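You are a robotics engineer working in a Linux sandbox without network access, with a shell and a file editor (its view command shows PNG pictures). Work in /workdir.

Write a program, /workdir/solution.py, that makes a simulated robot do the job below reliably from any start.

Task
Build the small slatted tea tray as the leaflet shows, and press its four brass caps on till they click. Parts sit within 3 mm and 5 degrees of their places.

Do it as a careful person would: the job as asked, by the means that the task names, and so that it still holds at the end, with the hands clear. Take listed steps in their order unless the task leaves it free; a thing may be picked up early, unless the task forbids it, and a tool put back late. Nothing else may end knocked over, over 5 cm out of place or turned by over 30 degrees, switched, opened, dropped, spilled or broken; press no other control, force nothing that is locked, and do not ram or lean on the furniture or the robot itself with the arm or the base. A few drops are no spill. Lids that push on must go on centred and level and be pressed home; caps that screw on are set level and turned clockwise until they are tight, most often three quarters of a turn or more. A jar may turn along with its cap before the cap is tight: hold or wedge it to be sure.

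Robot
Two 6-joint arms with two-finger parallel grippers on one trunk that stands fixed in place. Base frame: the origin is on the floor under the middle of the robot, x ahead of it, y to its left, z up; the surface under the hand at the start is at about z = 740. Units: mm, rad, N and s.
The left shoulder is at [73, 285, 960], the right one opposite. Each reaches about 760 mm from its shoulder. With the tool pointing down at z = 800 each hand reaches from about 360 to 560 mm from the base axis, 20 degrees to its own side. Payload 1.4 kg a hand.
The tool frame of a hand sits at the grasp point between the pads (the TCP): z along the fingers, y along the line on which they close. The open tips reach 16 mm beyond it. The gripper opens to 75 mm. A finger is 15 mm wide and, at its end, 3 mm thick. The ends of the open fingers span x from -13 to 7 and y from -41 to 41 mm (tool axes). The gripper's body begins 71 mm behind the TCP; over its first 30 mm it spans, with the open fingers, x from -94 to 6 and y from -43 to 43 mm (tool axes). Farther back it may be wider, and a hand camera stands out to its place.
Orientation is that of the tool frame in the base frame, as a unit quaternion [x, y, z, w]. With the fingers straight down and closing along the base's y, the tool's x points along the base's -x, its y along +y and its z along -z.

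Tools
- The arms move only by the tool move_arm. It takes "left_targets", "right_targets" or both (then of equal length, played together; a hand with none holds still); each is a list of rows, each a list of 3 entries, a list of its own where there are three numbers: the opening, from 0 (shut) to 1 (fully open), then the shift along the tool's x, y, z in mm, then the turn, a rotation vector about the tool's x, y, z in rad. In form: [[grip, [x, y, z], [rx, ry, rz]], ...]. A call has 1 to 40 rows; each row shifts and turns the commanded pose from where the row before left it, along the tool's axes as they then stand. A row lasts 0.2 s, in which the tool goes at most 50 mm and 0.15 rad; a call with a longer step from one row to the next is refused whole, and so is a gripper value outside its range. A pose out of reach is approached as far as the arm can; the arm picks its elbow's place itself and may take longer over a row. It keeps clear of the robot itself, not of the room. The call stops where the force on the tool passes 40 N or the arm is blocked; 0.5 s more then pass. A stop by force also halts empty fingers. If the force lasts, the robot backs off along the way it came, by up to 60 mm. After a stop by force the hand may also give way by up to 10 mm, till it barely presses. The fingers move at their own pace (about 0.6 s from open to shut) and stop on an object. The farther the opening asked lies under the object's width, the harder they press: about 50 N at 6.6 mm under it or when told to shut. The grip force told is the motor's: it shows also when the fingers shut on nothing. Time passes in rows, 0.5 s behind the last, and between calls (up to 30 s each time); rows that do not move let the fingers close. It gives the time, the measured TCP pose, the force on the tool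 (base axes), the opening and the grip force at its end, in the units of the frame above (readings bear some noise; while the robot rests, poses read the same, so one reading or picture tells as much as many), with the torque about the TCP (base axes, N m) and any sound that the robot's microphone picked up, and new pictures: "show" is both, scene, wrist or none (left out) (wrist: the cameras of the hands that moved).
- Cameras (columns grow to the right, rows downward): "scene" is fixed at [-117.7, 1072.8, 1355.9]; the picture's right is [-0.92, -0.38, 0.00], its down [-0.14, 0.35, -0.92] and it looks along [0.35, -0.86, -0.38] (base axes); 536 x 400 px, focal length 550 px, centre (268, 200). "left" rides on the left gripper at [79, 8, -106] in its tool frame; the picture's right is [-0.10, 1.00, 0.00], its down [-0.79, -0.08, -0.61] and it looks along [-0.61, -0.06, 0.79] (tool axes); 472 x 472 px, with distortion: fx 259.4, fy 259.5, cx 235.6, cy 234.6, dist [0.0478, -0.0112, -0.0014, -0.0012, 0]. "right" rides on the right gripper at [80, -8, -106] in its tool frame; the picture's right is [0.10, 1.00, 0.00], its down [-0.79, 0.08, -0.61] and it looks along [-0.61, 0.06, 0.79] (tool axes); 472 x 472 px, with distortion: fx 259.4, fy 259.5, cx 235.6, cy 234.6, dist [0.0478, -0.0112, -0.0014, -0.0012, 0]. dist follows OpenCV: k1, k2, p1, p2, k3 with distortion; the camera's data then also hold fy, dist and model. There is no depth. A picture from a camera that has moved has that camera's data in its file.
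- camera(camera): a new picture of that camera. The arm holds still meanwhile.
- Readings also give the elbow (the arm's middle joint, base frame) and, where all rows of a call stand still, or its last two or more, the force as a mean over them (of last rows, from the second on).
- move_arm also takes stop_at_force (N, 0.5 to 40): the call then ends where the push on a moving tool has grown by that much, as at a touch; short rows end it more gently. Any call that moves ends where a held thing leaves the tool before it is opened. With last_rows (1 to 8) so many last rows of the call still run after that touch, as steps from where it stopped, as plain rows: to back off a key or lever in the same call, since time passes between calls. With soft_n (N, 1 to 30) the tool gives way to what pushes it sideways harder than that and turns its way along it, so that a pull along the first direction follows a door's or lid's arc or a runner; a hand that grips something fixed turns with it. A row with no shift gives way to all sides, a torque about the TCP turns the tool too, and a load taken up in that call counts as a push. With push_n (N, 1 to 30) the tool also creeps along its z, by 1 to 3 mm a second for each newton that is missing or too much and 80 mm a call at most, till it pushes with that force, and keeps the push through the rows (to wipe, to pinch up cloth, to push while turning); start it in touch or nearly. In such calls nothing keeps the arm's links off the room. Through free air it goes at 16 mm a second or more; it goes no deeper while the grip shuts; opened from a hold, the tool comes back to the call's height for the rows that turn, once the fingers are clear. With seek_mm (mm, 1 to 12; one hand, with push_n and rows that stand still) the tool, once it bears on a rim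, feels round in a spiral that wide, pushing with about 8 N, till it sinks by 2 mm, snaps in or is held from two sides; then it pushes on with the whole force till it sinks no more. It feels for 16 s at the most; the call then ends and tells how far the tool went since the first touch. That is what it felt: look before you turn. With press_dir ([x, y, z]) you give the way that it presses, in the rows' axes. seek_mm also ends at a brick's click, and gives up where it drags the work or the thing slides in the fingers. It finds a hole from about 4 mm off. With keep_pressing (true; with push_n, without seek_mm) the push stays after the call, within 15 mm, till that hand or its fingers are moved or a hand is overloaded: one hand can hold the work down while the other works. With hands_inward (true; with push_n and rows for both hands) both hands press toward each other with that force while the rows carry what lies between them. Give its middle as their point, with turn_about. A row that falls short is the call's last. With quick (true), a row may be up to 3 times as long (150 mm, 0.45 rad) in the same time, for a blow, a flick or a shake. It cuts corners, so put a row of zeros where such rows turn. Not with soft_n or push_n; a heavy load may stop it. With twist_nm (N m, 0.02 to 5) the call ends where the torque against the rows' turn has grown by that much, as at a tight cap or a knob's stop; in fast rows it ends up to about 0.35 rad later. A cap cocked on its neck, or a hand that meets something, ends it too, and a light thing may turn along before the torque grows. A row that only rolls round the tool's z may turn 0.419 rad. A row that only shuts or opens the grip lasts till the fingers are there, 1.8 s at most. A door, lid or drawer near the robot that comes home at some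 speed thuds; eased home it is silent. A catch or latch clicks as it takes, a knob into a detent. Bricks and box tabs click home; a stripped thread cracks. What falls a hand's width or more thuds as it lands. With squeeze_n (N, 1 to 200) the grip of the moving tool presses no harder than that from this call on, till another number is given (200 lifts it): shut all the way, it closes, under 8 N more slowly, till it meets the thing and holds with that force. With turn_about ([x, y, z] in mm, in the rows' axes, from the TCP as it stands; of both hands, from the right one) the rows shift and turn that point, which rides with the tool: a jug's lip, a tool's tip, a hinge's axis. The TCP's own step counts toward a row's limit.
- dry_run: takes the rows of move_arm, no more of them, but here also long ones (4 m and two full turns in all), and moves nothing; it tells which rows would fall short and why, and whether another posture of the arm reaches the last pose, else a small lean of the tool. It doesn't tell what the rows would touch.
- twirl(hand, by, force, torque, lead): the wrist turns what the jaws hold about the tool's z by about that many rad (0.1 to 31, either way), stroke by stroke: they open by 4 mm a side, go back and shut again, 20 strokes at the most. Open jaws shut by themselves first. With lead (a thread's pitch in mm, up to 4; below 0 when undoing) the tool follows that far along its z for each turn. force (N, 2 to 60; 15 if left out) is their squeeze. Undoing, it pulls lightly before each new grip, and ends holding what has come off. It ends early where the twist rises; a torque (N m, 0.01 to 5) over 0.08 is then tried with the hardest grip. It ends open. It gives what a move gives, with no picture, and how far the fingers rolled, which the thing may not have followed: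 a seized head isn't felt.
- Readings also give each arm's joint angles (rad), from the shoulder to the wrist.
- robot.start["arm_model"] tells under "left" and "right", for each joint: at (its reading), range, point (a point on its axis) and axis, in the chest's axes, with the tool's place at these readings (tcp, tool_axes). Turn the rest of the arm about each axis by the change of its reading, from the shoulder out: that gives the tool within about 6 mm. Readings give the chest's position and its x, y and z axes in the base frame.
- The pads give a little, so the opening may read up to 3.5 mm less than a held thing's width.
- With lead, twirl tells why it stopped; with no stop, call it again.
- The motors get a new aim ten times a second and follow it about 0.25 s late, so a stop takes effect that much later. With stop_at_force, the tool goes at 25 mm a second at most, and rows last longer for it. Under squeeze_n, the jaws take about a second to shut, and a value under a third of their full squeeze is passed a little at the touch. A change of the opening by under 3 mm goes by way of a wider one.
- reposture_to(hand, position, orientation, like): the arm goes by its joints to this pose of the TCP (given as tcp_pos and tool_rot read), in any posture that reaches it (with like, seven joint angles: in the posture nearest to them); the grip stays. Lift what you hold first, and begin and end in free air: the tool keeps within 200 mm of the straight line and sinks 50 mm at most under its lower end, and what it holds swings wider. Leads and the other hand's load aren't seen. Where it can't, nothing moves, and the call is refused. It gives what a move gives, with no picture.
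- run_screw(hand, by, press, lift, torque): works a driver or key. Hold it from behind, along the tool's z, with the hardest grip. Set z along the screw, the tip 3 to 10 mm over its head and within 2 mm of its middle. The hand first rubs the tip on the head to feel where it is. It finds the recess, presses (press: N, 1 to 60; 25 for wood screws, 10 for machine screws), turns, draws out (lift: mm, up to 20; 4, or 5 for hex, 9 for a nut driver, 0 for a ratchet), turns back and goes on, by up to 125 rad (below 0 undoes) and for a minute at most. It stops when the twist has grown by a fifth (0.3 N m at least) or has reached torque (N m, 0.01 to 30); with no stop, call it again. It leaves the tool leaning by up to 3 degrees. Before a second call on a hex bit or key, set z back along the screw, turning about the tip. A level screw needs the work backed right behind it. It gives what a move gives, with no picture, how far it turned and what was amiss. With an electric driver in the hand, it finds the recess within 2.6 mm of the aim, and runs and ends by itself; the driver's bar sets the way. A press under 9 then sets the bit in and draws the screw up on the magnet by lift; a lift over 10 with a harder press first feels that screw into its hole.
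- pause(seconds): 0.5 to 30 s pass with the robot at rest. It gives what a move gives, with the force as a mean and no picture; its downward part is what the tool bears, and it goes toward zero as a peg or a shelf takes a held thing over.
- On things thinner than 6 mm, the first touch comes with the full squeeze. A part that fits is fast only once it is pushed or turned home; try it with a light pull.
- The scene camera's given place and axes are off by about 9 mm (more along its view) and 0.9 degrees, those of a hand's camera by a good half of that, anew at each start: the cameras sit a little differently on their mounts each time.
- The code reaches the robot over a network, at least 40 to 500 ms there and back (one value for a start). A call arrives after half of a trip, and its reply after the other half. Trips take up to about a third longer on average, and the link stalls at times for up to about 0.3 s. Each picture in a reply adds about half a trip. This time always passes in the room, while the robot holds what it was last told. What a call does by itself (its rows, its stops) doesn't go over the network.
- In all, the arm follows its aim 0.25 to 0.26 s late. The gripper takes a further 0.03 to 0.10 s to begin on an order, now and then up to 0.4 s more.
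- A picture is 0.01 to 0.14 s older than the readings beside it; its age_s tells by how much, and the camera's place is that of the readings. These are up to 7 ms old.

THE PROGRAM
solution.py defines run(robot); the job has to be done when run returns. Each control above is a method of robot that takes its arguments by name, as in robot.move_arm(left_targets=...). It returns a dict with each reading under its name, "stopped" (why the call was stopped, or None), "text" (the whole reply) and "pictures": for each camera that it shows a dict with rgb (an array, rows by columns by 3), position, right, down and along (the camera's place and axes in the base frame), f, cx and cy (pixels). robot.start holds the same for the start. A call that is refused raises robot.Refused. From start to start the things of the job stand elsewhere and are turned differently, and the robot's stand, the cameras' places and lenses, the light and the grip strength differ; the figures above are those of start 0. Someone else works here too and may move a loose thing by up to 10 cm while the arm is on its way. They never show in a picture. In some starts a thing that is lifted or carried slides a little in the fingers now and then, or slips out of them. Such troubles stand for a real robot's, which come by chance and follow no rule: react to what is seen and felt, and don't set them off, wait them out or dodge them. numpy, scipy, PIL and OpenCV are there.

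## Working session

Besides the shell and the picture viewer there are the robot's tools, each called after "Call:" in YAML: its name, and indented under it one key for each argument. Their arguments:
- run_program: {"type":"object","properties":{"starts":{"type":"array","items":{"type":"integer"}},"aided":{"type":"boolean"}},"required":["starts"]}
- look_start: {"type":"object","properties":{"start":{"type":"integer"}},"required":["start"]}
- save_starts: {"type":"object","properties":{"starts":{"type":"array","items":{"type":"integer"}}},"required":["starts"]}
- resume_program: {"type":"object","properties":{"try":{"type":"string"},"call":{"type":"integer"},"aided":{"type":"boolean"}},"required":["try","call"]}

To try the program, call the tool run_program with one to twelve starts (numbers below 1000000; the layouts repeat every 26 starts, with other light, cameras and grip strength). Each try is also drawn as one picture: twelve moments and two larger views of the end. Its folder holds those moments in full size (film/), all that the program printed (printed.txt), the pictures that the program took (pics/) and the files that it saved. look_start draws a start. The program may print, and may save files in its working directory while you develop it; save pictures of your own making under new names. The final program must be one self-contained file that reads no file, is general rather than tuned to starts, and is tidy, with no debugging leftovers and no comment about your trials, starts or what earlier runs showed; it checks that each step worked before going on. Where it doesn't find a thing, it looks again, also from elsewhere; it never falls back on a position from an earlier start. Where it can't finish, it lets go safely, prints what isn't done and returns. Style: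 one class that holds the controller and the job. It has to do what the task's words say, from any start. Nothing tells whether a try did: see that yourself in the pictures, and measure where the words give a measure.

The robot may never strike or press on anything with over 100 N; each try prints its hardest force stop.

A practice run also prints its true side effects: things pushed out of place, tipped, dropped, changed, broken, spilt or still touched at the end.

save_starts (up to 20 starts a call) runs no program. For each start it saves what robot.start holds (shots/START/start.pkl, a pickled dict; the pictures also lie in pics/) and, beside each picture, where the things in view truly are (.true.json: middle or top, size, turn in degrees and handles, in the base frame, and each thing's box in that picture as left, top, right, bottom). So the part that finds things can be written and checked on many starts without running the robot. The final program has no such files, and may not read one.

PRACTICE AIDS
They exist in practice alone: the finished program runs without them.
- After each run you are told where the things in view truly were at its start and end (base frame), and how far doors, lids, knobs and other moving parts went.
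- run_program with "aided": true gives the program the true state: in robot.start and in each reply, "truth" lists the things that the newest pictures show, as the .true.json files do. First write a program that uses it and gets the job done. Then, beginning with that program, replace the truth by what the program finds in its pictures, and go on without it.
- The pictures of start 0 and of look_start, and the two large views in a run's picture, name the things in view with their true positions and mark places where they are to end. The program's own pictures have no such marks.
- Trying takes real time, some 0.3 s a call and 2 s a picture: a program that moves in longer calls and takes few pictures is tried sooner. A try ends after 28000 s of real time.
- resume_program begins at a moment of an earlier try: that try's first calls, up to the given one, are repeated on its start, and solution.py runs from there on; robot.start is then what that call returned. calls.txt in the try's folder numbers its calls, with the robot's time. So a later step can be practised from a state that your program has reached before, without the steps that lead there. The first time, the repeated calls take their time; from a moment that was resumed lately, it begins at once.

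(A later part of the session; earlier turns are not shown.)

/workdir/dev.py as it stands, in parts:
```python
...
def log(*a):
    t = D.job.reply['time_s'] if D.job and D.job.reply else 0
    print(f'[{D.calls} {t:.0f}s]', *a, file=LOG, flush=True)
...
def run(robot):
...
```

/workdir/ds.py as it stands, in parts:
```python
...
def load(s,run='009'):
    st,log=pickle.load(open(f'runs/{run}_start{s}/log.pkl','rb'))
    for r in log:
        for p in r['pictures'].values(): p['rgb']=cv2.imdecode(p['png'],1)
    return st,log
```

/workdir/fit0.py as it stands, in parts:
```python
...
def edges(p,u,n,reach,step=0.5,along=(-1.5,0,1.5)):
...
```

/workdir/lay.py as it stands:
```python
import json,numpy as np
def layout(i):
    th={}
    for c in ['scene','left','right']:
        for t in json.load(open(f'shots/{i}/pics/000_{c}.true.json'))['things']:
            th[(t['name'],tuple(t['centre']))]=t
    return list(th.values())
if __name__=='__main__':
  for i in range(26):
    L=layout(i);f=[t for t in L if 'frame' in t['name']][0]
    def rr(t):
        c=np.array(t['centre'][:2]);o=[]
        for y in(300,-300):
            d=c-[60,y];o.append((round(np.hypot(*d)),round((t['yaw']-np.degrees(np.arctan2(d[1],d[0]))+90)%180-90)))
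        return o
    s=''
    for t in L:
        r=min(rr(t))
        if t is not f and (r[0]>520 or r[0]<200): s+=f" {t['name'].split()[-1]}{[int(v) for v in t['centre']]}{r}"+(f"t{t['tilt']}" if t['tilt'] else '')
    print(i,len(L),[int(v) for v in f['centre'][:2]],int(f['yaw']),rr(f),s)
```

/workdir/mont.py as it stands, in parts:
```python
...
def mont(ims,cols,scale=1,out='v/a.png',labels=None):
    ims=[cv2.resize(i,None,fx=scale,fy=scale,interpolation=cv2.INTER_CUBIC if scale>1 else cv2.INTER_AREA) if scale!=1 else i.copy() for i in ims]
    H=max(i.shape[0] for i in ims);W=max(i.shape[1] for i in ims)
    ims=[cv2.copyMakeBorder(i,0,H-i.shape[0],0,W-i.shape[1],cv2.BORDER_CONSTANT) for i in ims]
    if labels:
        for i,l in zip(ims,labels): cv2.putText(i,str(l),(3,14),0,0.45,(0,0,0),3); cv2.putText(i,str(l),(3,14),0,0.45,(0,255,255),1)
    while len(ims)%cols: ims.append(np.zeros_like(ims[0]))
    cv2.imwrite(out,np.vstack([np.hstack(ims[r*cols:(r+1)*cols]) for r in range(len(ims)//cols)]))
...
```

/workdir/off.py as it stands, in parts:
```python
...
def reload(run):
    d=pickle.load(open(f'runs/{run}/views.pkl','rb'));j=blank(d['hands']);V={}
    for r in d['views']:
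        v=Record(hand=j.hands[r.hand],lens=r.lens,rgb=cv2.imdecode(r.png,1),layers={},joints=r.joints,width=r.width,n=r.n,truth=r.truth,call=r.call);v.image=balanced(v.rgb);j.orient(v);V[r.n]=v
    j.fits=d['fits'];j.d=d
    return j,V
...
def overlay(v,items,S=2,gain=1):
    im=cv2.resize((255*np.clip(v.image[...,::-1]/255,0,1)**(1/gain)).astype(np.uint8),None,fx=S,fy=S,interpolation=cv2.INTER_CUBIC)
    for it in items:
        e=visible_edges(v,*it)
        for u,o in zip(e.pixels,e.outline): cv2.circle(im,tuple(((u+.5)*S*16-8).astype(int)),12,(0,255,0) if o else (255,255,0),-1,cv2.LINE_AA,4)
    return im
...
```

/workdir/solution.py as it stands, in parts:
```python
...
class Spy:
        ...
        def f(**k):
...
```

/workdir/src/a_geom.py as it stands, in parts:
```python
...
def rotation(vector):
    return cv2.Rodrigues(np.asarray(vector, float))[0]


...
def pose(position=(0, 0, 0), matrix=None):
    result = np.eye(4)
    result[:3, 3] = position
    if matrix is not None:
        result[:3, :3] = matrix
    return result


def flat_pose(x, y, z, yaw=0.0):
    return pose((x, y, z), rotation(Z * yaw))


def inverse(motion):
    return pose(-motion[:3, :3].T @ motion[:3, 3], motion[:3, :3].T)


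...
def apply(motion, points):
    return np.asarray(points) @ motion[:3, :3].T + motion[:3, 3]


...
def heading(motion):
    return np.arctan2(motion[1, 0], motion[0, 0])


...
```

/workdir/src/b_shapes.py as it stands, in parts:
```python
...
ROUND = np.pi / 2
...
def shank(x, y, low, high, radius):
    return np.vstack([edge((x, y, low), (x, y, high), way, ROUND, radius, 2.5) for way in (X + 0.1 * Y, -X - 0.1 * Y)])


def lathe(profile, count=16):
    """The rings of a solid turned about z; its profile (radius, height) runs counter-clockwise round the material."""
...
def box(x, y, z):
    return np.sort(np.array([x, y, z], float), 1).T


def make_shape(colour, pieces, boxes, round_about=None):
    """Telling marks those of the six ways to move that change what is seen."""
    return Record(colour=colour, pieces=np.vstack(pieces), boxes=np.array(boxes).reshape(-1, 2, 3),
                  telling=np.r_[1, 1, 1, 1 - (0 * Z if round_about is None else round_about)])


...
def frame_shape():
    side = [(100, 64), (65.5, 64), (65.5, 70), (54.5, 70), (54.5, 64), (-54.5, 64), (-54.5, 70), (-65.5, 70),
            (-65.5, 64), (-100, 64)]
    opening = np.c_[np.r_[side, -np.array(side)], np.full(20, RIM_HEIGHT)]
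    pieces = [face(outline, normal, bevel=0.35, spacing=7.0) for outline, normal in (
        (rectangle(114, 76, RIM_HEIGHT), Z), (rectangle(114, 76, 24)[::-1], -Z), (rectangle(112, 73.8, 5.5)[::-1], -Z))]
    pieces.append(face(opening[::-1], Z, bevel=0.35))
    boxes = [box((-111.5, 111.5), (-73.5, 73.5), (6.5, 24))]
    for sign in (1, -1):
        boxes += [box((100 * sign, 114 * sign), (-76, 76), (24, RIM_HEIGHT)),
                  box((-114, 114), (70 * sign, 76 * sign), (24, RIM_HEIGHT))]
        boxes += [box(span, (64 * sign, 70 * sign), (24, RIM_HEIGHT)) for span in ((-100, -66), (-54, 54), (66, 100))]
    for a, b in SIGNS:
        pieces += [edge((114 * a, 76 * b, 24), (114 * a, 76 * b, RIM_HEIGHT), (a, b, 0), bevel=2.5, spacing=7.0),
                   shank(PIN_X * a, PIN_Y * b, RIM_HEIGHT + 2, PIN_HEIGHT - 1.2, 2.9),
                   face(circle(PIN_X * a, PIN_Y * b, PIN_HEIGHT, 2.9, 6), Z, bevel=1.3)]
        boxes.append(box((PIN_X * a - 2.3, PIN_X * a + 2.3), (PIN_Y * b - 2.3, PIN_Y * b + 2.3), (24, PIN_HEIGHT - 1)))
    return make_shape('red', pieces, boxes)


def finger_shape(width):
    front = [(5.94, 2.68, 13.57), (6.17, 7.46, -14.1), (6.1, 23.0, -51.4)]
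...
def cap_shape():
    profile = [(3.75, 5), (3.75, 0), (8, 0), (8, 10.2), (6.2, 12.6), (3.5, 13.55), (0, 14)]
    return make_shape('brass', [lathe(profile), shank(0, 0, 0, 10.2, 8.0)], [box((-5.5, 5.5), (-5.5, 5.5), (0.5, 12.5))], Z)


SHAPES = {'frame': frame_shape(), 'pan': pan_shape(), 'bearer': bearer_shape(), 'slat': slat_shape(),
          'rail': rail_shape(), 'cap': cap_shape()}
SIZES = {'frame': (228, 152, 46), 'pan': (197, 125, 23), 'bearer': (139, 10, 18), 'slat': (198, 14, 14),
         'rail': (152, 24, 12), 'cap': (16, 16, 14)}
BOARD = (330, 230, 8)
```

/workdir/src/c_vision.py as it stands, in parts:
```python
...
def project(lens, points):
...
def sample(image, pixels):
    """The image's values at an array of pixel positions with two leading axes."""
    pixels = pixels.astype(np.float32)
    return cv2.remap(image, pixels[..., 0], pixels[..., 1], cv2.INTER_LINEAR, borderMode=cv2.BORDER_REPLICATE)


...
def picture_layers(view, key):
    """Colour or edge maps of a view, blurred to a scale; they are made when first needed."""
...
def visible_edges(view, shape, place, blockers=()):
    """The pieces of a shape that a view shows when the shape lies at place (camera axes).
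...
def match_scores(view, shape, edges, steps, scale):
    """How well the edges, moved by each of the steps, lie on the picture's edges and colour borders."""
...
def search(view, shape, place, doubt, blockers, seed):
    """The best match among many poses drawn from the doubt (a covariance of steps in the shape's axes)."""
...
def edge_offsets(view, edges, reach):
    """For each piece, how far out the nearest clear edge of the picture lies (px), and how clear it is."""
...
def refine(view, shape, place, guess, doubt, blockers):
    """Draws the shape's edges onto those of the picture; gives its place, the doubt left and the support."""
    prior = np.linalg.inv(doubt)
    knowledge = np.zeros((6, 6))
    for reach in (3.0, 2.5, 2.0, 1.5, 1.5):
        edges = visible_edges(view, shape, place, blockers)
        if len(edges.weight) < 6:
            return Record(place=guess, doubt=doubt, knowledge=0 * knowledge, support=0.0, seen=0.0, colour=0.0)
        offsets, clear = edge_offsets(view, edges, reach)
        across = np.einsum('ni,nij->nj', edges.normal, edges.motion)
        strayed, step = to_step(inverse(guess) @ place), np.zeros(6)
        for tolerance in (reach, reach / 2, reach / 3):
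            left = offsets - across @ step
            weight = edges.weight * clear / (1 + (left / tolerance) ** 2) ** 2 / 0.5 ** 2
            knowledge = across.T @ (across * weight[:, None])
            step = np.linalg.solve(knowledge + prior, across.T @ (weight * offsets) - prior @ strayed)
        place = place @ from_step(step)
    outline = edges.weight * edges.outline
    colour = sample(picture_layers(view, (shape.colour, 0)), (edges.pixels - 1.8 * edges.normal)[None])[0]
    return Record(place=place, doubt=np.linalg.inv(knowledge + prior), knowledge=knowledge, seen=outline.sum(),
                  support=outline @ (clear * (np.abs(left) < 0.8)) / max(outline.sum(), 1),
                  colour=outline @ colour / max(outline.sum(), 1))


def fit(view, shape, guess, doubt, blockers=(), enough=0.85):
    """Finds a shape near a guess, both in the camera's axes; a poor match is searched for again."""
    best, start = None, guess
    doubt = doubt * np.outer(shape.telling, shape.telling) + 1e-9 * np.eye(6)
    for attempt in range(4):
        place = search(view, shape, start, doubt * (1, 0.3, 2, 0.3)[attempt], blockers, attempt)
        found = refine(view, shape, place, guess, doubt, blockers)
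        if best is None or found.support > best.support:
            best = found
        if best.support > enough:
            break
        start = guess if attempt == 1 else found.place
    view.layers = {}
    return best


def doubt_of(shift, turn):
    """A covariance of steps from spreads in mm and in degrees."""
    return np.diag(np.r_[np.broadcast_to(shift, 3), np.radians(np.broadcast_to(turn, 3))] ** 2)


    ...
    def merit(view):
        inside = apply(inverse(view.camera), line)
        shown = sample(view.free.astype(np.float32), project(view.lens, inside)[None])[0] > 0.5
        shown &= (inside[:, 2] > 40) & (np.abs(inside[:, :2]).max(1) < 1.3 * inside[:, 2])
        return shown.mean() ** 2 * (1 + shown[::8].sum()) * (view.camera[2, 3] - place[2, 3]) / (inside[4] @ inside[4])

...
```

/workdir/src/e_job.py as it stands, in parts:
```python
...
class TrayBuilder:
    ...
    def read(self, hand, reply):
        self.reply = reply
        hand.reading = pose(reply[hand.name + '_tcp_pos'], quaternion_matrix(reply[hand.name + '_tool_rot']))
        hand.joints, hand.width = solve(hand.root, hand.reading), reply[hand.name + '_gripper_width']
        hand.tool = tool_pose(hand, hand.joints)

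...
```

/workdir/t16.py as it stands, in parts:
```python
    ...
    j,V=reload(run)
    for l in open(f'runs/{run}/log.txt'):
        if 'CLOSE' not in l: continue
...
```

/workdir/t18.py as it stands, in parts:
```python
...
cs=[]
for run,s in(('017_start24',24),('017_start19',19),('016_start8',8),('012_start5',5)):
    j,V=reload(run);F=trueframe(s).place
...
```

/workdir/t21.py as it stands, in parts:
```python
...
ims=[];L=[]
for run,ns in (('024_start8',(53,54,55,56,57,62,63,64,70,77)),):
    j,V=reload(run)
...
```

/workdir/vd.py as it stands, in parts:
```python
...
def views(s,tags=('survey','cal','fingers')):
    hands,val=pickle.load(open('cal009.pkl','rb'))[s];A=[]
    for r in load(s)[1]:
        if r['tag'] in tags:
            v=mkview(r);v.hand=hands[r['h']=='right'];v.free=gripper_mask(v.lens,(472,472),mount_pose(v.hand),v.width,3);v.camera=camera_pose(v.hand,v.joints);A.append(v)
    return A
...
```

```bash
cd /workdir && cat runs/017_start24/log.txt | cut -c1-170 | head -50; cat runs/023_start8/log.txt | grep -v "^\[.*play" | cut -c1-150 | sed -n 1,200p | awk '/NOTE/{c=3} c>0{print; c--}' | head -40
```

```text
[48 155s] stock pan[541, -314, 747]:1.78 slat[316, 223, 746]:2.13 slat[359, 224, 746]:2.12 slat[446, 224, 746]:2.11 slat[533, 224, 746]:2.09 rail[433, -311, 747]:1.94 rai
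[48 155s] frame [498.2 -37.4 740.2] 93.54928746698275
[50 172s] CLOSE 39 pan {'name': 'small drip pan', 'centre': [540.0, -310.0, 759.0], 'size': [197.0, 125.0, 23.0], 'yaw': -90.0, 'tilt': 0, 'foot_top_z': [748.0, 771.0]} (
[51 176s] CLOSE 40 pan {'name': 'small drip pan', 'centre': [540.0, -310.0, 759.0], 'size': [197.0, 125.0, 23.0], 'yaw': -90.0, 'tilt': 0, 'foot_top_z': [748.0, 771.0]} (
[52 181s] CLOSE 41 pan {'name': 'small drip pan', 'centre': [540.0, -310.0, 759.0], 'size': [197.0, 125.0, 23.0], 'yaw': -90.0, 'tilt': 0, 'foot_top_z': [748.0, 771.0]} (
[53 185s] CLOSE 42 pan {'name': 'small drip pan', 'centre': [540.0, -310.0, 759.0], 'size': [197.0, 125.0, 23.0], 'yaw': -90.0, 'tilt': 0, 'foot_top_z': [748.0, 771.0]} (
[55 197s] CLOSE 43 bearer {'name': 'notched bearer', 'centre': [574.0, 251.0, 757.0], 'size': [139.0, 10.0, 18.0], 'yaw': 92.0, 'tilt': 0, 'foot_top_z': [748.0, 766.0]} (
[56 201s] CLOSE 44 bearer {'name': 'notched bearer', 'centre': [574.0, 251.0, 757.0], 'size': [139.0, 10.0, 18.0], 'yaw': 92.0, 'tilt': 0, 'foot_top_z': [748.0, 766.0]} (
[57 205s] CLOSE 45 bearer {'name': 'notched bearer', 'centre': [574.0, 251.0, 757.0], 'size': [139.0, 10.0, 18.0], 'yaw': 92.0, 'tilt': 0, 'foot_top_z': [748.0, 766.0]} (
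[58 210s] CLOSE 46 bearer {'name': 'notched bearer', 'centre': [574.0, 251.0, 757.0], 'size': [139.0, 10.0, 18.0], 'yaw': 92.0, 'tilt': 0, 'foot_top_z': [748.0, 766.0]} (
[60 223s] CLOSE 47 rail {'name': 'end rail', 'centre': [433.0, -310.0, 754.0], 'size': [152.0, 24.0, 12.0], 'yaw': -90.0, 'tilt': 0, 'foot_top_z': [748.0, 760.0]} (143.11
[61 227s] CLOSE 48 rail {'name': 'end rail', 'centre': [433.0, -310.0, 754.0], 'size': [152.0, 24.0, 12.0], 'yaw': -90.0, 'tilt': 0, 'foot_top_z': [748.0, 760.0]} (116.35
[62 232s] CLOSE 49 rail {'name': 'end rail', 'centre': [433.0, -310.0, 754.0], 'size': [152.0, 24.0, 12.0], 'yaw': -90.0, 'tilt': 0, 'foot_top_z': [748.0, 760.0]} (131.75
[63 236s] CLOSE 50 rail {'name': 'end rail', 'centre': [433.0, -310.0, 754.0], 'size': [152.0, 24.0, 12.0], 'yaw': -90.0, 'tilt': 0, 'foot_top_z': [748.0, 760.0]} (149.20
[64 241s] CLOSE 51 cap {'name': 'brass cap', 'centre': [393.0, -442.0, 748.0], 'size': [16.0, 16.0, 14.0], 'yaw': 0.0, 'tilt': 90, 'foot_top_z': [739.0, 757.0]} (127.7674
[65 245s] CLOSE 52 cap {'name': 'brass cap', 'centre': [393.0, -442.0, 748.0], 'size': [16.0, 16.0, 14.0], 'yaw': 0.0, 'tilt': 90, 'foot_top_z': [739.0, 757.0]} (125.4702
[66 250s] CLOSE 53 cap {'name': 'brass cap', 'centre': [393.0, -442.0, 748.0], 'size': [16.0, 16.0, 14.0], 'yaw': 0.0, 'tilt': 90, 'foot_top_z': [739.0, 757.0]} (116.0212
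[67 255s] CLOSE 54 cap {'name': 'brass cap', 'centre': [393.0, -442.0, 748.0], 'size': [16.0, 16.0, 14.0], 'yaw': 0.0, 'tilt': 90, 'foot_top_z': [739.0, 757.0]} (147.6266
[68 260s] CLOSE 55 cap {'name': 'brass cap', 'centre': [398.0, -168.0, 747.0], 'size': [16.0, 16.0, 14.0], 'yaw': -63.0, 'tilt': 180, 'foot_top_z': [740.0, 753.0]} (140.1
[69 264s] CLOSE 56 cap {'name': 'brass cap', 'centre': [398.0, -168.0, 747.0], 'size': [16.0, 16.0, 14.0], 'yaw': -63.0, 'tilt': 180, 'foot_top_z': [740.0, 753.0]} (140.6
[70 268s] CLOSE 57 cap {'name': 'brass cap', 'centre': [398.0, -168.0, 747.0], 'size': [16.0, 16.0, 14.0], 'yaw': -63.0, 'tilt': 180, 'foot_top_z': [740.0, 753.0]} (138.7
[71 272s] CLOSE 58 cap {'name': 'brass cap', 'centre': [398.0, -168.0, 747.0], 'size': [16.0, 16.0, 14.0], 'yaw': -63.0, 'tilt': 180, 'foot_top_z': [740.0, 753.0]} (162.3
[66 215s] NOTE pan 0 (1, 1) [  0.8   1.5 -15.6] [ 0.1 -0.1  0. ] 15.2
[69 221s]   v44 frame sup 1.00 col 0.97 n 58 moved [-0.1  0.6  0.3] [ 0.1 -0.  -0. ] sd [0.2 0.1 0.1] 
[69 221s]   v44 pan sup 0.81 col 0.98 n 21 moved [ 0.1  0.2 -1.5] [-0.3  1.1  0.1] sd [0.6 0.3 1.2] 
[86 272s] NOTE bearer 0 (1, 1) [ -0.2  -1.2 -13.1] [-0.6  0.1 -0.2] 12.9
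[89 277s]   v50 frame sup 0.89 col 0.82 n 161 moved [-0.1 -0.8  1. ] [-0.2  0.1 -0.1] sd [0.1 0.1 0.1] 
[89 277s]   v50 bearer sup 0.74 col 0.89 n 90 moved [-0.6 -0.4  4.9] [-0.4 -4.8 -0.1] sd [0.5 0.1 0.4] 
[104 319s] NOTE bearer 0 (1, 1) [ -2.5  -1.5 -10.1] [-0.3  0.7 -0.3] 9.2
[107 324s]   v56 frame sup 0.92 col 0.89 n 133 moved [-0.9  1.2  1.8] [-0.1  0.1 -0.1] sd [0.1 0.1 0.1] 
[107 324s]   v56 bearer sup 0.91 col 0.98 n 91 moved [-0.8  0.2  1.5] [-0.4 -0.1 -0. ] sd [0.3 0.1 0.4] 
[123 369s] NOTE slat 0 (1, 1) [ -1.2  -0.9 -14.3] [-0.1  0.2 -0.1] 14.0
[126 374s]   v62 frame sup 0.95 col 0.98 n 93 moved [ 2.4 -2.   0.7] [ 0.1 -0.2 -0.6] sd [0.1 0.1 0.2] 
[126 374s]   v62 slat sup 0.99 col 1.00 n 95 moved [ 0.2  0.9 -1. ] [-0.5  0.3  0.1] sd [0.3 0.2 0.6] 
[142 416s] NOTE slat 0 (1, 1) [ -0.8   0.6 -13.9] [ 0.   0.2 -0. ] 13.6
[145 421s]   v68 frame sup 0.92 col 0.94 n 110 moved [ 1.  -3.1  0.7] [ 0.1 -0.3  0.2] sd [0.1 0.1 0.1] 
[145 421s]   v68 slat sup 1.00 col 1.00 n 99 moved [ 0.3  0.9 -0.4] [-0.6 -0.   0. ] sd [0.1 0.2 0.6] 
[162 465s] NOTE slat 0 (1, 1) [ -1.1   0.3 -14.3] [-0.1  0.2  0.1] 14.0
[165 470s]   v74 frame sup 0.93 col 0.94 n 113 moved [ 1.4 -1.9  1.5] [-0.1  0.  -0.4] sd [0.1 0.1 0.1] 
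[165 470s]   v74 slat sup 0.99 col 1.00 n 98 moved [-0.1  1.   0.4] [-0.7  0.8  0.1] sd [0.1 0.2 0.6] 
[178 506s] NOTE slat 0 (1, 1) [ -0.9  -0.1 -14.4] [-0.1  0.2 -0. ] 14.1
[181 510s]   v80 frame sup 0.89 col 0.95 n 106 moved [ 1.1 -1.3  1.4] [ 0.  -0.1  0.1] sd [0.1 0.1 0.1] 
[181 510s]   v80 slat sup 1.00 col 1.00 n 95 moved [ 0.1  1.  -0.7] [-0.5  0.   0.3] sd [0.3 0.2 0.6] 
[197 553s] NOTE slat 0 (1, 1) [ -1.4   0.5 -14. ] [-0.   0.2  0. ] 13.8
[200 557s]   v86 frame sup 0.89 col 0.96 n 94 moved [ 1.5 -1.7  1.6] [-0.3 -0.2 -0.2] sd [0.1 0.1 0.1] 
[200 557s]   v86 slat sup 1.00 col 1.00 n 101 moved [0.1 0.8 1.6] [0.7 0.  0.3] sd [0.1 0.1 0.7] 
[214 595s] NOTE slat 0 (1, 1) [ -0.8   1.1 -14.1] [-0.1  0.  -0.1] 14.0
[217 599s]   v92 frame sup 0.64 col 1.00 n 84 moved [-3.4  6.1  0.6] [-2.5 -2.9  0.3] sd [0.1 0.1 0.3] 
[217 599s]   v92 slat sup 0.42 col 1.00 n 70 moved [ 0.1 -3.4 -9.3] [ 2.   2.1 -0.2] sd [0.6 0.2 2.1] BAD
```

```bash
cd /workdir && cat mont.py; tail -25 runs/017_start24/solution.py; python3 - <<'E'
import pickle
from types import SimpleNamespace
d=pickle.load(open('runs/017_start24/views.pkl','rb'))
print(d.keys(),len(d['views']),[(f.n,f.kind) for f in d['fits']][:80])
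E
```

```text
import sys,cv2,numpy as np
def mont(ims,cols,scale=1,out='v/a.png',labels=None):
    ims=[cv2.resize(i,None,fx=scale,fy=scale,interpolation=cv2.INTER_CUBIC if scale>1 else cv2.INTER_AREA) if scale!=1 else i.copy() for i in ims]
    H=max(i.shape[0] for i in ims);W=max(i.shape[1] for i in ims)
    ims=[cv2.copyMakeBorder(i,0,H-i.shape[0],0,W-i.shape[1],cv2.BORDER_CONSTANT) for i in ims]
    if labels:
        for i,l in zip(ims,labels): cv2.putText(i,str(l),(3,14),0,0.45,(0,0,0),3); cv2.putText(i,str(l),(3,14),0,0.45,(0,255,255),1)
    while len(ims)%cols: ims.append(np.zeros_like(ims[0]))
    cv2.imwrite(out,np.vstack([np.hstack(ims[r*cols:(r+1)*cols]) for r in range(len(ims)//cols)]))
if __name__=='__main__':
    cols=int(sys.argv[1]);sc=float(sys.argv[2])
    mont([cv2.imread(f) for f in sys.argv[3:]],cols,sc,labels=[f.split('/')[-1][:-4] for f in sys.argv[3:]])
    todo=[]
    for t in T:
        k=t['name'].split()[-1]
        if k in SIZES and k not in('frame','slat') and (k,t['tilt']>45,t['tilt']>135) not in done and min(np.hypot(t['centre'][0]-60,abs(t['centre'][1])-300),999)<560:
            done.add((k,t['tilt']>45,t['tilt']>135));todo.append((k,t))
    for k,t in todo:
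        c=np.array(t['centre'],float);hand=j.hands[int(c[1]<0)];hand.grip=1.;yaw=np.radians(t['yaw'])
        for az,el in ((np.pi/2,25),(np.pi/2,60),(0,30),(np.pi/4,85)):
            best=None
            for _ in range(3000):
                A=tool_attitude(j.random.uniform(-2.5,2.5),j.random.uniform(-.6,.75),j.random.uniform(-.6,.6))
                d=j.random.uniform(100,220);ray=A@unit(np.array([j.random.uniform(-.55,-.1),j.random.uniform(-.3,.3),.9]))
                tool=pose(c-ray*d-A@hand.given_mount[:3,3],A);q=joints_for(hand,tool)
                if joint_room(q)<.1: continue
                e=np.degrees(np.arcsin(-ray[2]));a=(np.arctan2(ray[1],ray[0])-yaw-az+np.pi/2)%np.pi-np.pi/2
                cost=d/30+abs(e-el)/6+abs(a)*4*(el<80)
                if (best is None or cost<best[0]) and j.headroom(hand,q)>10: best=cost,q,d,e
            v=j.travel(hand,best[1],look=True);log('CLOSE',v.n,k,t,best[2:])
_rd=TrayBuilder.read
D.alltruth={}
def rd(s,h,r):
    _rd(s,h,r)
    for t in r.get('truth') or []: D.alltruth[t['name'],tuple(t['centre'])]=t
TrayBuilder.read=rd
OPTS=dict(main=main)
dict_keys(['views', 'fits', 'hands']) 58 []
```

```bash
cd /workdir && cat > t23.py <<'E'
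exec(open('off.py').read())
j,V=reload('023_start8')
for n in (49,50,53,54,55,56,60,62,68,74):
    print(n,V[n].call,[(t['centre'],t['tilt']) for t in V[n].truth if 'bearer' in t['name'] or 'frame' in t['name']])
E
python3 t23.py; sed -n '/INSERT bearer/,/PICK slat/p' runs/023_start8/log.txt | cut -c1-170 | head -40; python3 mont.py 3 0.7 runs/023_start8/v0{49,50,55,56,61,62}.jpg
```

```text
49 84 [([401.0, 5.0, 773.0], 0), ([367.0, 55.0, 801.0], 1), ([630.0, 354.0, 757.0], 0)]
50 89 [([401.0, 5.0, 773.0], 0), ([367.0, 55.0, 772.0], 0), ([630.0, 354.0, 757.0], 0)]
53 97 [([401.0, 5.0, 773.0], 0), ([367.0, 55.0, 772.0], 0), ([629.0, 355.0, 803.0], 16)]
54 98 [([401.0, 5.0, 773.0], 0), ([367.0, 55.0, 772.0], 0), ([435.0, -41.0, 835.0], 1)]
55 101 [([401.0, 5.0, 773.0], 0), ([367.0, 55.0, 772.0], 0), ([434.0, -42.0, 798.0], 1)]
56 107 [([401.0, 5.0, 773.0], 0), ([368.0, 55.0, 772.0], 0), ([435.0, -44.0, 772.0], 0)]
60 116 [([401.0, 5.0, 773.0], 0), ([368.0, 55.0, 772.0], 0), ([435.0, -44.0, 772.0], 0)]
62 126 [([402.0, 7.0, 773.0], 0), ([368.0, 56.0, 772.0], 0), ([436.0, -43.0, 772.0], 0)]
68 145 [([404.0, 8.0, 773.0], 0), ([370.0, 57.0, 772.0], 0), ([438.0, -42.0, 772.0], 0)]
74 165 [([405.0, 9.0, 773.0], 0), ([371.0, 58.0, 772.0], 0), ([438.0, -42.0, 772.0], 0)]
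[80 251s] INSERT bearer [60.  0. 23.]
[81 251s] TEXT left joints allow a turn about the tool's z of: [3.665, -0.524]
[81 256s]   v48 bearer sup 0.97 col 0.94 n 71 moved [ 0.6 -0.1  0.4] [-0.2 -0.2  0. ] sd [0.3 0.1 0.2] 
[81 256s]   v48 frame sup 0.87 col 0.78 n 167 moved [ 0.6 -0.3 -2.4] [ 0.  -0.2  0.1] sd [0.1 0.1 0.1] 
[84 261s]   v49 bearer sup 0.98 col 0.94 n 71 moved [-0.  -0.1 -0. ] [-0.1 -0.   0.1] sd [0.3 0.1 0.2] 
[84 261s]   v49 frame sup 0.90 col 0.84 n 152 moved [-0.3 -0.   0.3] [-0.   0.   0.1] sd [0.1 0.1 0.1] 
[86 272s] NOTE bearer 0 (1, 1) [ -0.2  -1.2 -13.1] [-0.6  0.1 -0.2] 12.9
[89 277s]   v50 frame sup 0.89 col 0.82 n 161 moved [-0.1 -0.8  1. ] [-0.2  0.1 -0.1] sd [0.1 0.1 0.1] 
[89 277s]   v50 bearer sup 0.74 col 0.89 n 90 moved [-0.6 -0.4  4.9] [-0.4 -4.8 -0.1] sd [0.5 0.1 0.4] 
[89 277s] PICK bearer left cost 2.0 at [628.  361.  748.2] tool [ 0.   3.1 19.9] z [ -0. -16.] spot None
[90 277s] TEXT left joints allow a turn about the tool's z of: [0.524, -0.524]
[90 283s]   v51 bearer sup 0.79 col 0.99 n 113 moved [-2.9 -0.7  2.7] [-1.   1.2 -0.2] sd [0.2 0.1 0.4] 
[91 283s] TEXT left joints allow a turn about the tool's z of: [0.524, -0.698]
[92 287s]   v52 bearer sup 0.84 col 0.95 n 140 moved [0.4 0.8 1.3] [ 0.3 -0.3 -0.1] sd [0.1 0.1 0.2] 
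[97 296s]   v53 bearer sup 0.91 col 1.00 n 103 moved [0.4 0.  1.3] [-0.2 -0.5  0.2] sd [0.1 0.1 0.2] 
[97 296s] INSERT bearer [-60.   0.  23.]
[98 296s] TEXT left joints allow a turn about the tool's z of: [0.349, -0.524]
[98 301s]   v54 bearer sup 0.90 col 1.00 n 101 moved [ 0.1 -0.1  0.1] [-0.2  0.1 -0. ] sd [0.1 0.1 0.2] 
[98 301s]   v54 frame sup 0.95 col 0.89 n 144 moved [-0.8  2.   0.2] [0.5 0.1 0.1] sd [0.1 0.1 0.1] 
[100 302s] TEXT left joints allow a turn about the tool's z of: [0.349, -0.698]
[101 305s]   v55 bearer sup 0.93 col 0.96 n 99 moved [-0.1 -0.  -0. ] [-0.1 -0.  -0.1] sd [0.1 0.1 0.2] 
[101 305s]   v55 frame sup 0.92 col 0.78 n 131 moved [ 0.7 -0.1 -0.4] [-0.1 -0.  -0. ] sd [0.1 0.1 0.1] 
[102 305s] TEXT left joints allow a turn about the tool's z of: [0.349, -3.84]
[104 319s] NOTE bearer 0 (1, 1) [ -2.5  -1.5 -10.1] [-0.3  0.7 -0.3] 9.2
[107 324s]   v56 frame sup 0.92 col 0.89 n 133 moved [-0.9  1.2  1.8] [-0.1  0.1 -0.1] sd [0.1 0.1 0.1] 
[107 324s]   v56 bearer sup 0.91 col 0.98 n 91 moved [-0.8  0.2  1.5] [-0.4 -0.1 -0. ] sd [0.3 0.1 0.4] 
[107 324s] PICK slat left cost 0.0 at [312.7 271.5 745.5] tool [-25.    0.   20.3] z [0. 0.] spot None
```

View /workdir/v/a.png

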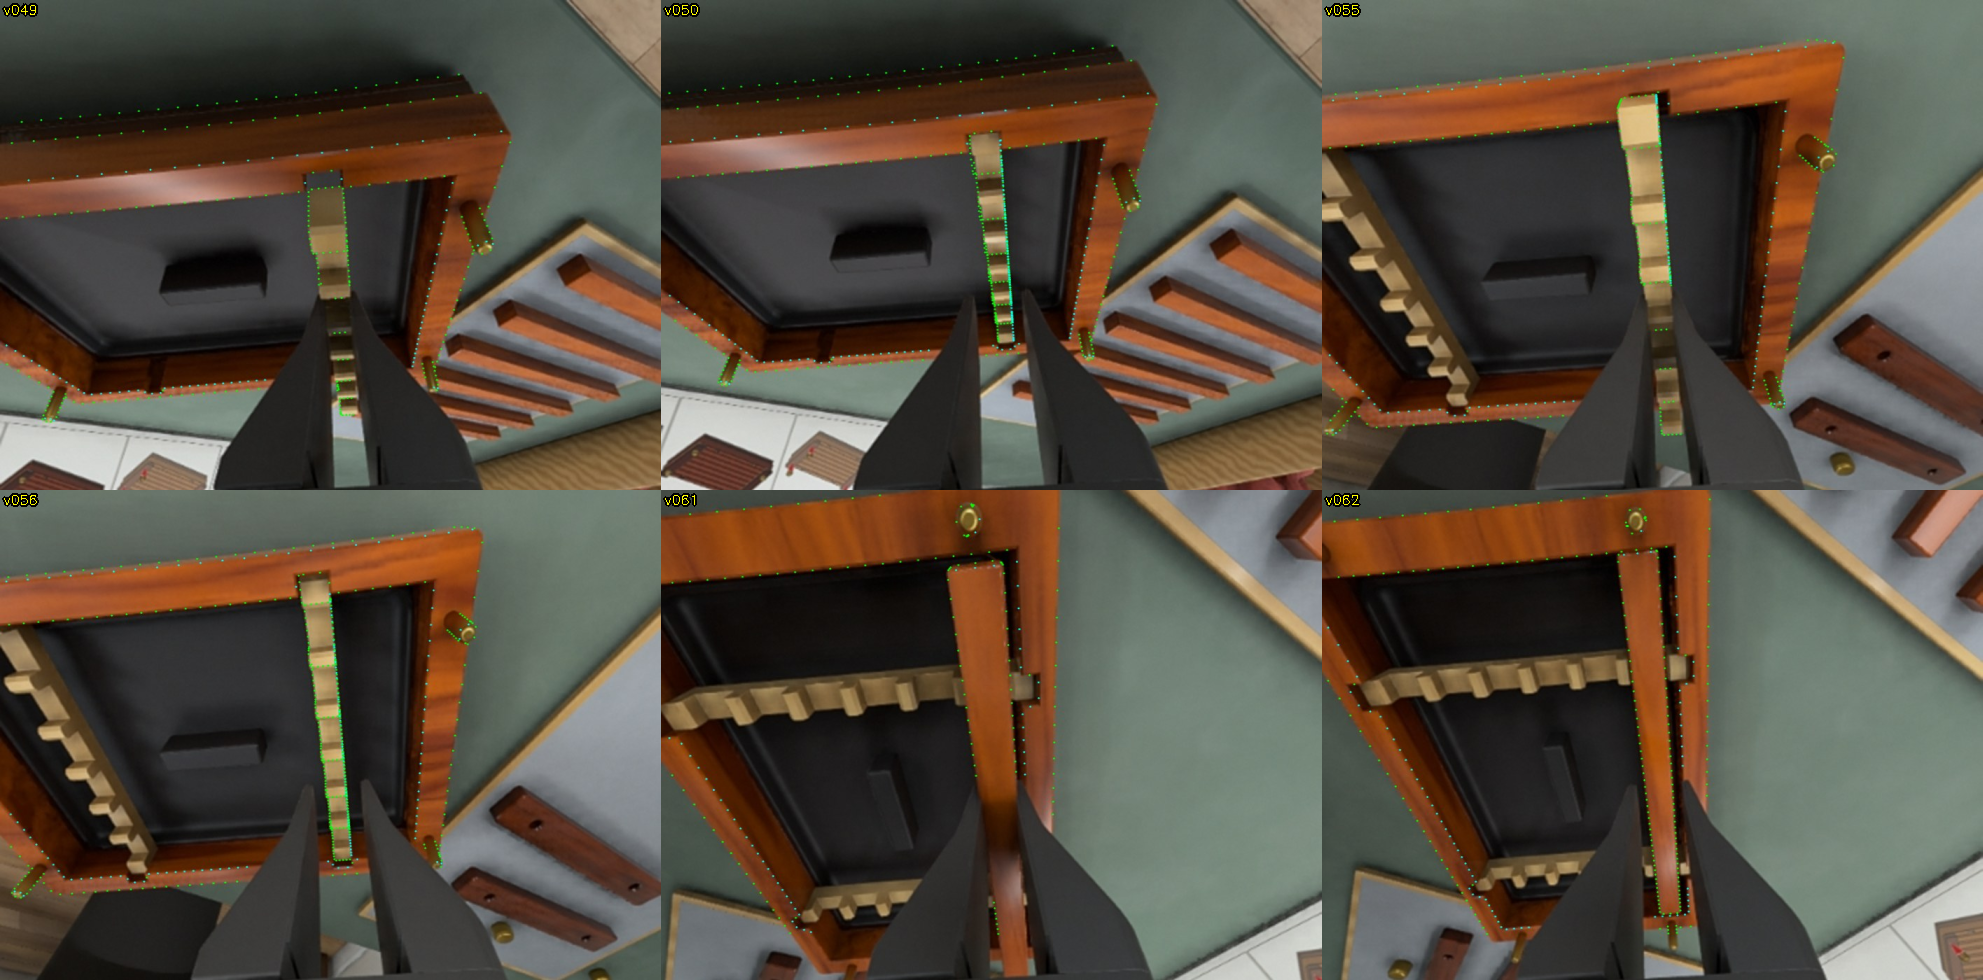

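```bash
cd /workdir && python3 - <<'E'
import re
s=open('src/b_shapes.py').read()
old=s[s.index("def make_shape("):s.index("SIGNS = ")]
new='''def make_shape(colour, pieces, boxes, axis=0 * Z, vivid=0.9):
    """A shape may be round about an axis; vivid is how much of its colour a picture shows along its outline."""
    return Record(colour=colour, pieces=np.vstack(pieces), boxes=np.vstack([np.reshape(boxes, (-1, 2, 3))]), axis=axis,
                  vivid=vivid)


def moved(shape, motion):
    """A shape after a motion that turns by right angles only."""
    pieces, matrix = shape.pieces.copy(), motion[:3, :3]
    pieces[:, :9] = np.c_[apply(motion, pieces[:, :3]), pieces[:, 3:6] @ matrix.T, pieces[:, 6:9] @ matrix.T]
    return make_shape(shape.colour, [pieces], np.sort(apply(motion, shape.boxes), 1), matrix @ shape.axis, shape.vivid)


'''
s=s.replace(old,new.replace("np.vstack([np.reshape(boxes, (-1, 2, 3))])","np.reshape(boxes, (-1, 2, 3))").replace("axis=axis,\n                  vivid=vivid","axis=axis, vivid=vivid"))
s=s.replace("return make_shape('red', pieces, boxes)\n\n\ndef finger","return make_shape('red', pieces, boxes, vivid=0.75)\n\n\ndef finger")
s=s.replace("""    return make_shape('brass', [lathe(profile), shank(0, 0, 0, 10.2, 8.0)], [box((-5.5, 5.5), (-5.5, 5.5), (0.5, 12.5))], Z)""",
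"""    return make_shape('brass', [lathe(profile), shank(0, 0, 0, 10.2, 8.0)], [box((-5.5, 5.5), (-5.5, 5.5), (0.5, 12.5))],
                      Z, 0.55)""")
s=s[:s.index("SIZES = ")]+'''SIZES = {'frame': (228, 152, 46), 'pan': (197, 125, 23), 'bearer': (139, 10, 18), 'slat': (198, 14, 14),
         'rail': (152, 24, 12), 'cap': (16, 16, 14),
         'fallen bearer': (139, 18, 10), 'fallen cap': (14, 16, 16), 'upturned cap': (16, 16, 14)}
BOARD = (330, 230, 8)

# A part that lies the wrong way counts as a kind of its own. A quarter turn makes it the next kind, which is given
# here with its pose in the axes of the former.
TURNED = {'fallen bearer': ('bearer', pose((0, -9, 5), rotation(-X * ROUND))),
          'fallen cap': ('cap', pose((-7, 0, 8), rotation(Y * ROUND))),
          'upturned cap': ('fallen cap', pose((-8, 0, 7), rotation(Y * ROUND)))}
for lie, (righted, quarter_turn) in TURNED.items():
    SHAPES[lie] = moved(SHAPES[righted], quarter_turn)
'''
open('src/b_shapes.py','w').write(s)
s=open('src/c_vision.py').read()
old=s[s.index("    outline = edges.weight * edges.outline\n    colour = sample"):s.index("def doubt_of(")]
new='''    outline = edges.weight * edges.outline
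    share = outline / max(outline.sum(), 1)
    colour = share @ sample(picture_layers(view, (shape.colour, 0)), (edges.pixels - 1.8 * edges.normal)[None])[0]
    support = share @ (clear * (np.abs(left) < 0.8))
    return Record(place=place, doubt=np.linalg.inv(knowledge + prior), knowledge=knowledge, seen=outline.sum(),
                  support=support, colour=colour, merit=(2 * support + min(colour / shape.vivid, 1)) / 3)


def fit(view, shape, guess, doubt, blockers=(), widenings=(1, 2)):
    """Finds a shape near a guess, both in the camera's axes; a poor match is searched for again, farther off."""
    telling = np.r_[1, 1, 1, 1 - np.abs(shape.axis)]
    doubt = doubt * np.outer(telling, telling) + 1e-9 * np.eye(6)
    best = None
    for number, widening in enumerate(widenings):
        found = Record(place=guess)
        for seed, share in enumerate((widening, 0.3)):
            place = search(view, shape, found.place, doubt * share, blockers, 2 * number + seed)
            found = refine(view, shape, place, guess, doubt * widening, blockers)
            if best is None or found.merit > best.merit + 0.01 * np.log(widening):
                best = found
            if best.merit > 0.9:
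                return best
    return best


'''
s=s.replace(old,new)
s=s.replace("return Record(place=guess, doubt=doubt, knowledge=0 * knowledge, support=0.0, seen=0.0, colour=0.0)","return Record(place=guess, doubt=doubt, knowledge=0 * knowledge, seen=0.0, support=0.0, colour=0.0, merit=0.0)")
s=s.replace('"""Draws the shape\'s edges onto those of the picture; gives its place, the doubt left and the support."""','"""Draws the shape\'s edges onto those of the picture; gives its place, the doubt left and the match\'s merit."""')
open('src/c_vision.py','w').write(s)
E
cat > t24.py <<'E'
exec(open('off.py').read())
def hyp(v,c):
    res=[]
    for kind,yaws in(('cap',[0]),('upturned cap',[0]),('fallen cap',np.arange(12)*np.pi/6)):
        for y in yaws:
            g=inverse(v.camera)@flat_pose(*c,y)
            f=fit(v,SHAPES[kind],g,doubt_of((3,3,2),(.3,.3,10)),widenings=(1,))
            e=visible_edges(v,SHAPES[kind],f.place)
            f.ms=match_scores(v,SHAPES[kind],e,np.zeros((1,6)),0.8)[0]
            off,cl=edge_offsets(v,e,1.5);f.rms=(e.weight@(cl*np.exp(-.5*(off/.5)**2)))/e.weight.sum()
            ok=cl*np.exp(-.5*(off/.5)**2);w=np.where(e.outline,e.weight,e.weight/.3);f.net=w@(ok-.5)
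            res.append((f,kind,np.degrees(heading(v.camera@f.place))))
    v.layers={}
    return res
ims=[];lab=[]
for run,ns in(('017_start24',range(51,59)),('017_start19',None),('024_start8',None),('024_start6',None)):
    j,V=reload(run)
    if run=='017_start19': ns=[int(l.split()[3]) for l in open(f'runs/{run}/log.txt') if 'CLOSE' in l and ' cap ' in l]
    if ns is None:
        L=open(f'runs/{run}/log.txt').read().split('PICK cap')[1:];import re
        ns=[int(x) for l in L for x in re.findall(r' v(\d+) cap',l)[:2]][:6]
    for n in ns:
        v=V[n];T=[t for t in v.truth if 'cap' in t['name']]
        t=min(T,key=lambda t:np.linalg.norm(apply(inverse(v.camera),t['centre'])))
        c=np.array(t['centre'])-(0,0,8 if t['tilt']==90 else 7)
        R=hyp(v,c);s=''
        for k in('cap','upturned cap','fallen cap'):
            f,_,y=max([r for r in R if r[1]==k],key=lambda r:r[0].net)
            s+=f' | {k[:4]} m{f.merit:.2f} ms{f.ms:.2f} r{f.rms:.2f} net{f.net:.1f}'+(f' y{y:.0f}' if k[0]=='f' else '')
        f,k,y=max(R,key=lambda r:r[0].net)
        u=project(v.lens,apply(inverse(v.camera),t['centre']))*4
        im=cv2.copyMakeBorder(overlay(v,[(SHAPES[k],f.place)],4),100,100,100,100,0);u=u.astype(int);ims.append(im[u[1]:u[1]+200,u[0]:u[0]+200]);lab.append(f'{n} {k}')
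        print(run[-7:],n,t['tilt'],int(t['yaw']),int(np.linalg.norm(apply(inverse(v.camera),t['centre']))),s)
mont(ims,8,1,labels=lab)
E
python3 t24.py
```

```text
start24 51 90 0 117  | cap m0.74 ms1.06 r0.45 net-1.3 | uptu m0.64 ms0.79 r0.34 net-8.9 | fall m0.86 ms1.33 r0.71 net4.7 y88
start24 52 90 0 115  | cap m0.74 ms1.09 r0.52 net0.4 | uptu m0.69 ms0.82 r0.42 net-5.4 | fall m0.91 ms1.03 r0.67 net2.9 y-91
start24 53 90 0 105  | cap m0.74 ms0.85 r0.60 net2.3 | uptu m0.77 ms0.83 r0.48 net-0.5 | fall m0.83 ms1.20 r0.65 net2.5 y-93
start24 54 90 0 137  | cap m0.61 ms1.18 r0.35 net-2.6 | uptu m0.60 ms0.93 r0.32 net-5.8 | fall m0.83 ms1.11 r0.70 net6.9 y89
start24 55 180 -63 130  | cap m0.84 ms1.18 r0.63 net3.1 | uptu m0.88 ms1.12 r0.70 net5.4 | fall m0.76 ms1.23 r0.60 net2.2 y-155
start24 56 180 -63 131  | cap m0.89 ms1.19 r0.71 net4.5 | uptu m0.88 ms1.11 r0.66 net4.1 | fall m0.65 ms1.01 r0.48 net-0.5 y-143
start24 57 180 -63 126  | cap m0.89 ms1.22 r0.62 net2.9 | uptu m0.87 ms1.28 r0.75 net9.9 | fall m0.75 ms0.89 r0.58 net3.8 y180
start24 58 180 -63 152  | cap m1.00 ms1.53 r0.68 net3.1 | uptu m0.85 ms1.33 r0.65 net7.1 | fall m0.72 ms1.10 r0.50 net-0.1 y-43
start19 51 0 -58 160  | cap m0.85 ms1.42 r0.73 net4.9 | uptu m0.75 ms1.26 r0.51 net-0.5 | fall m0.76 ms0.89 r0.63 net4.8 y-60
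start19 52 0 -58 150  | cap m0.98 ms1.18 r0.90 net7.9 | uptu m0.87 ms0.95 r0.63 net2.8 | fall m0.85 ms1.06 r0.59 net2.0 y32
start19 53 0 -58 145  | cap m0.96 ms1.17 r0.84 net8.1 | uptu m0.75 ms0.83 r0.55 net-0.1 | fall m0.70 ms0.89 r0.58 net3.5 y32
start19 54 0 -58 159  | cap m0.82 ms1.31 r0.68 net3.2 | uptu m0.77 ms0.95 r0.47 net-4.2 | fall m0.86 ms1.11 r0.64 net2.8 y175Traceback (most recent call last):
  File "/workdir/t24.py", line 26, in <module>
    R=hyp(v,c);s=''
  File "/workdir/t24.py", line 9, in hyp
    f.ms=match_scores(v,SHAPES[kind],e,np.zeros((1,6)),0.8)[0]
         ~~~~~~~~~~~~^^^^^^^^^^^^^^^^^^^^^^^^^^^^^^^^^^^^^^
  File "<string>", line 149, in match_scores
cv2.error: OpenCV(4.12.0) /io/opencv/modules/imgproc/src/imgwarp.cpp:1703: error: (-215:Assertion failed) !_map1.empty() in function 'remap'
```

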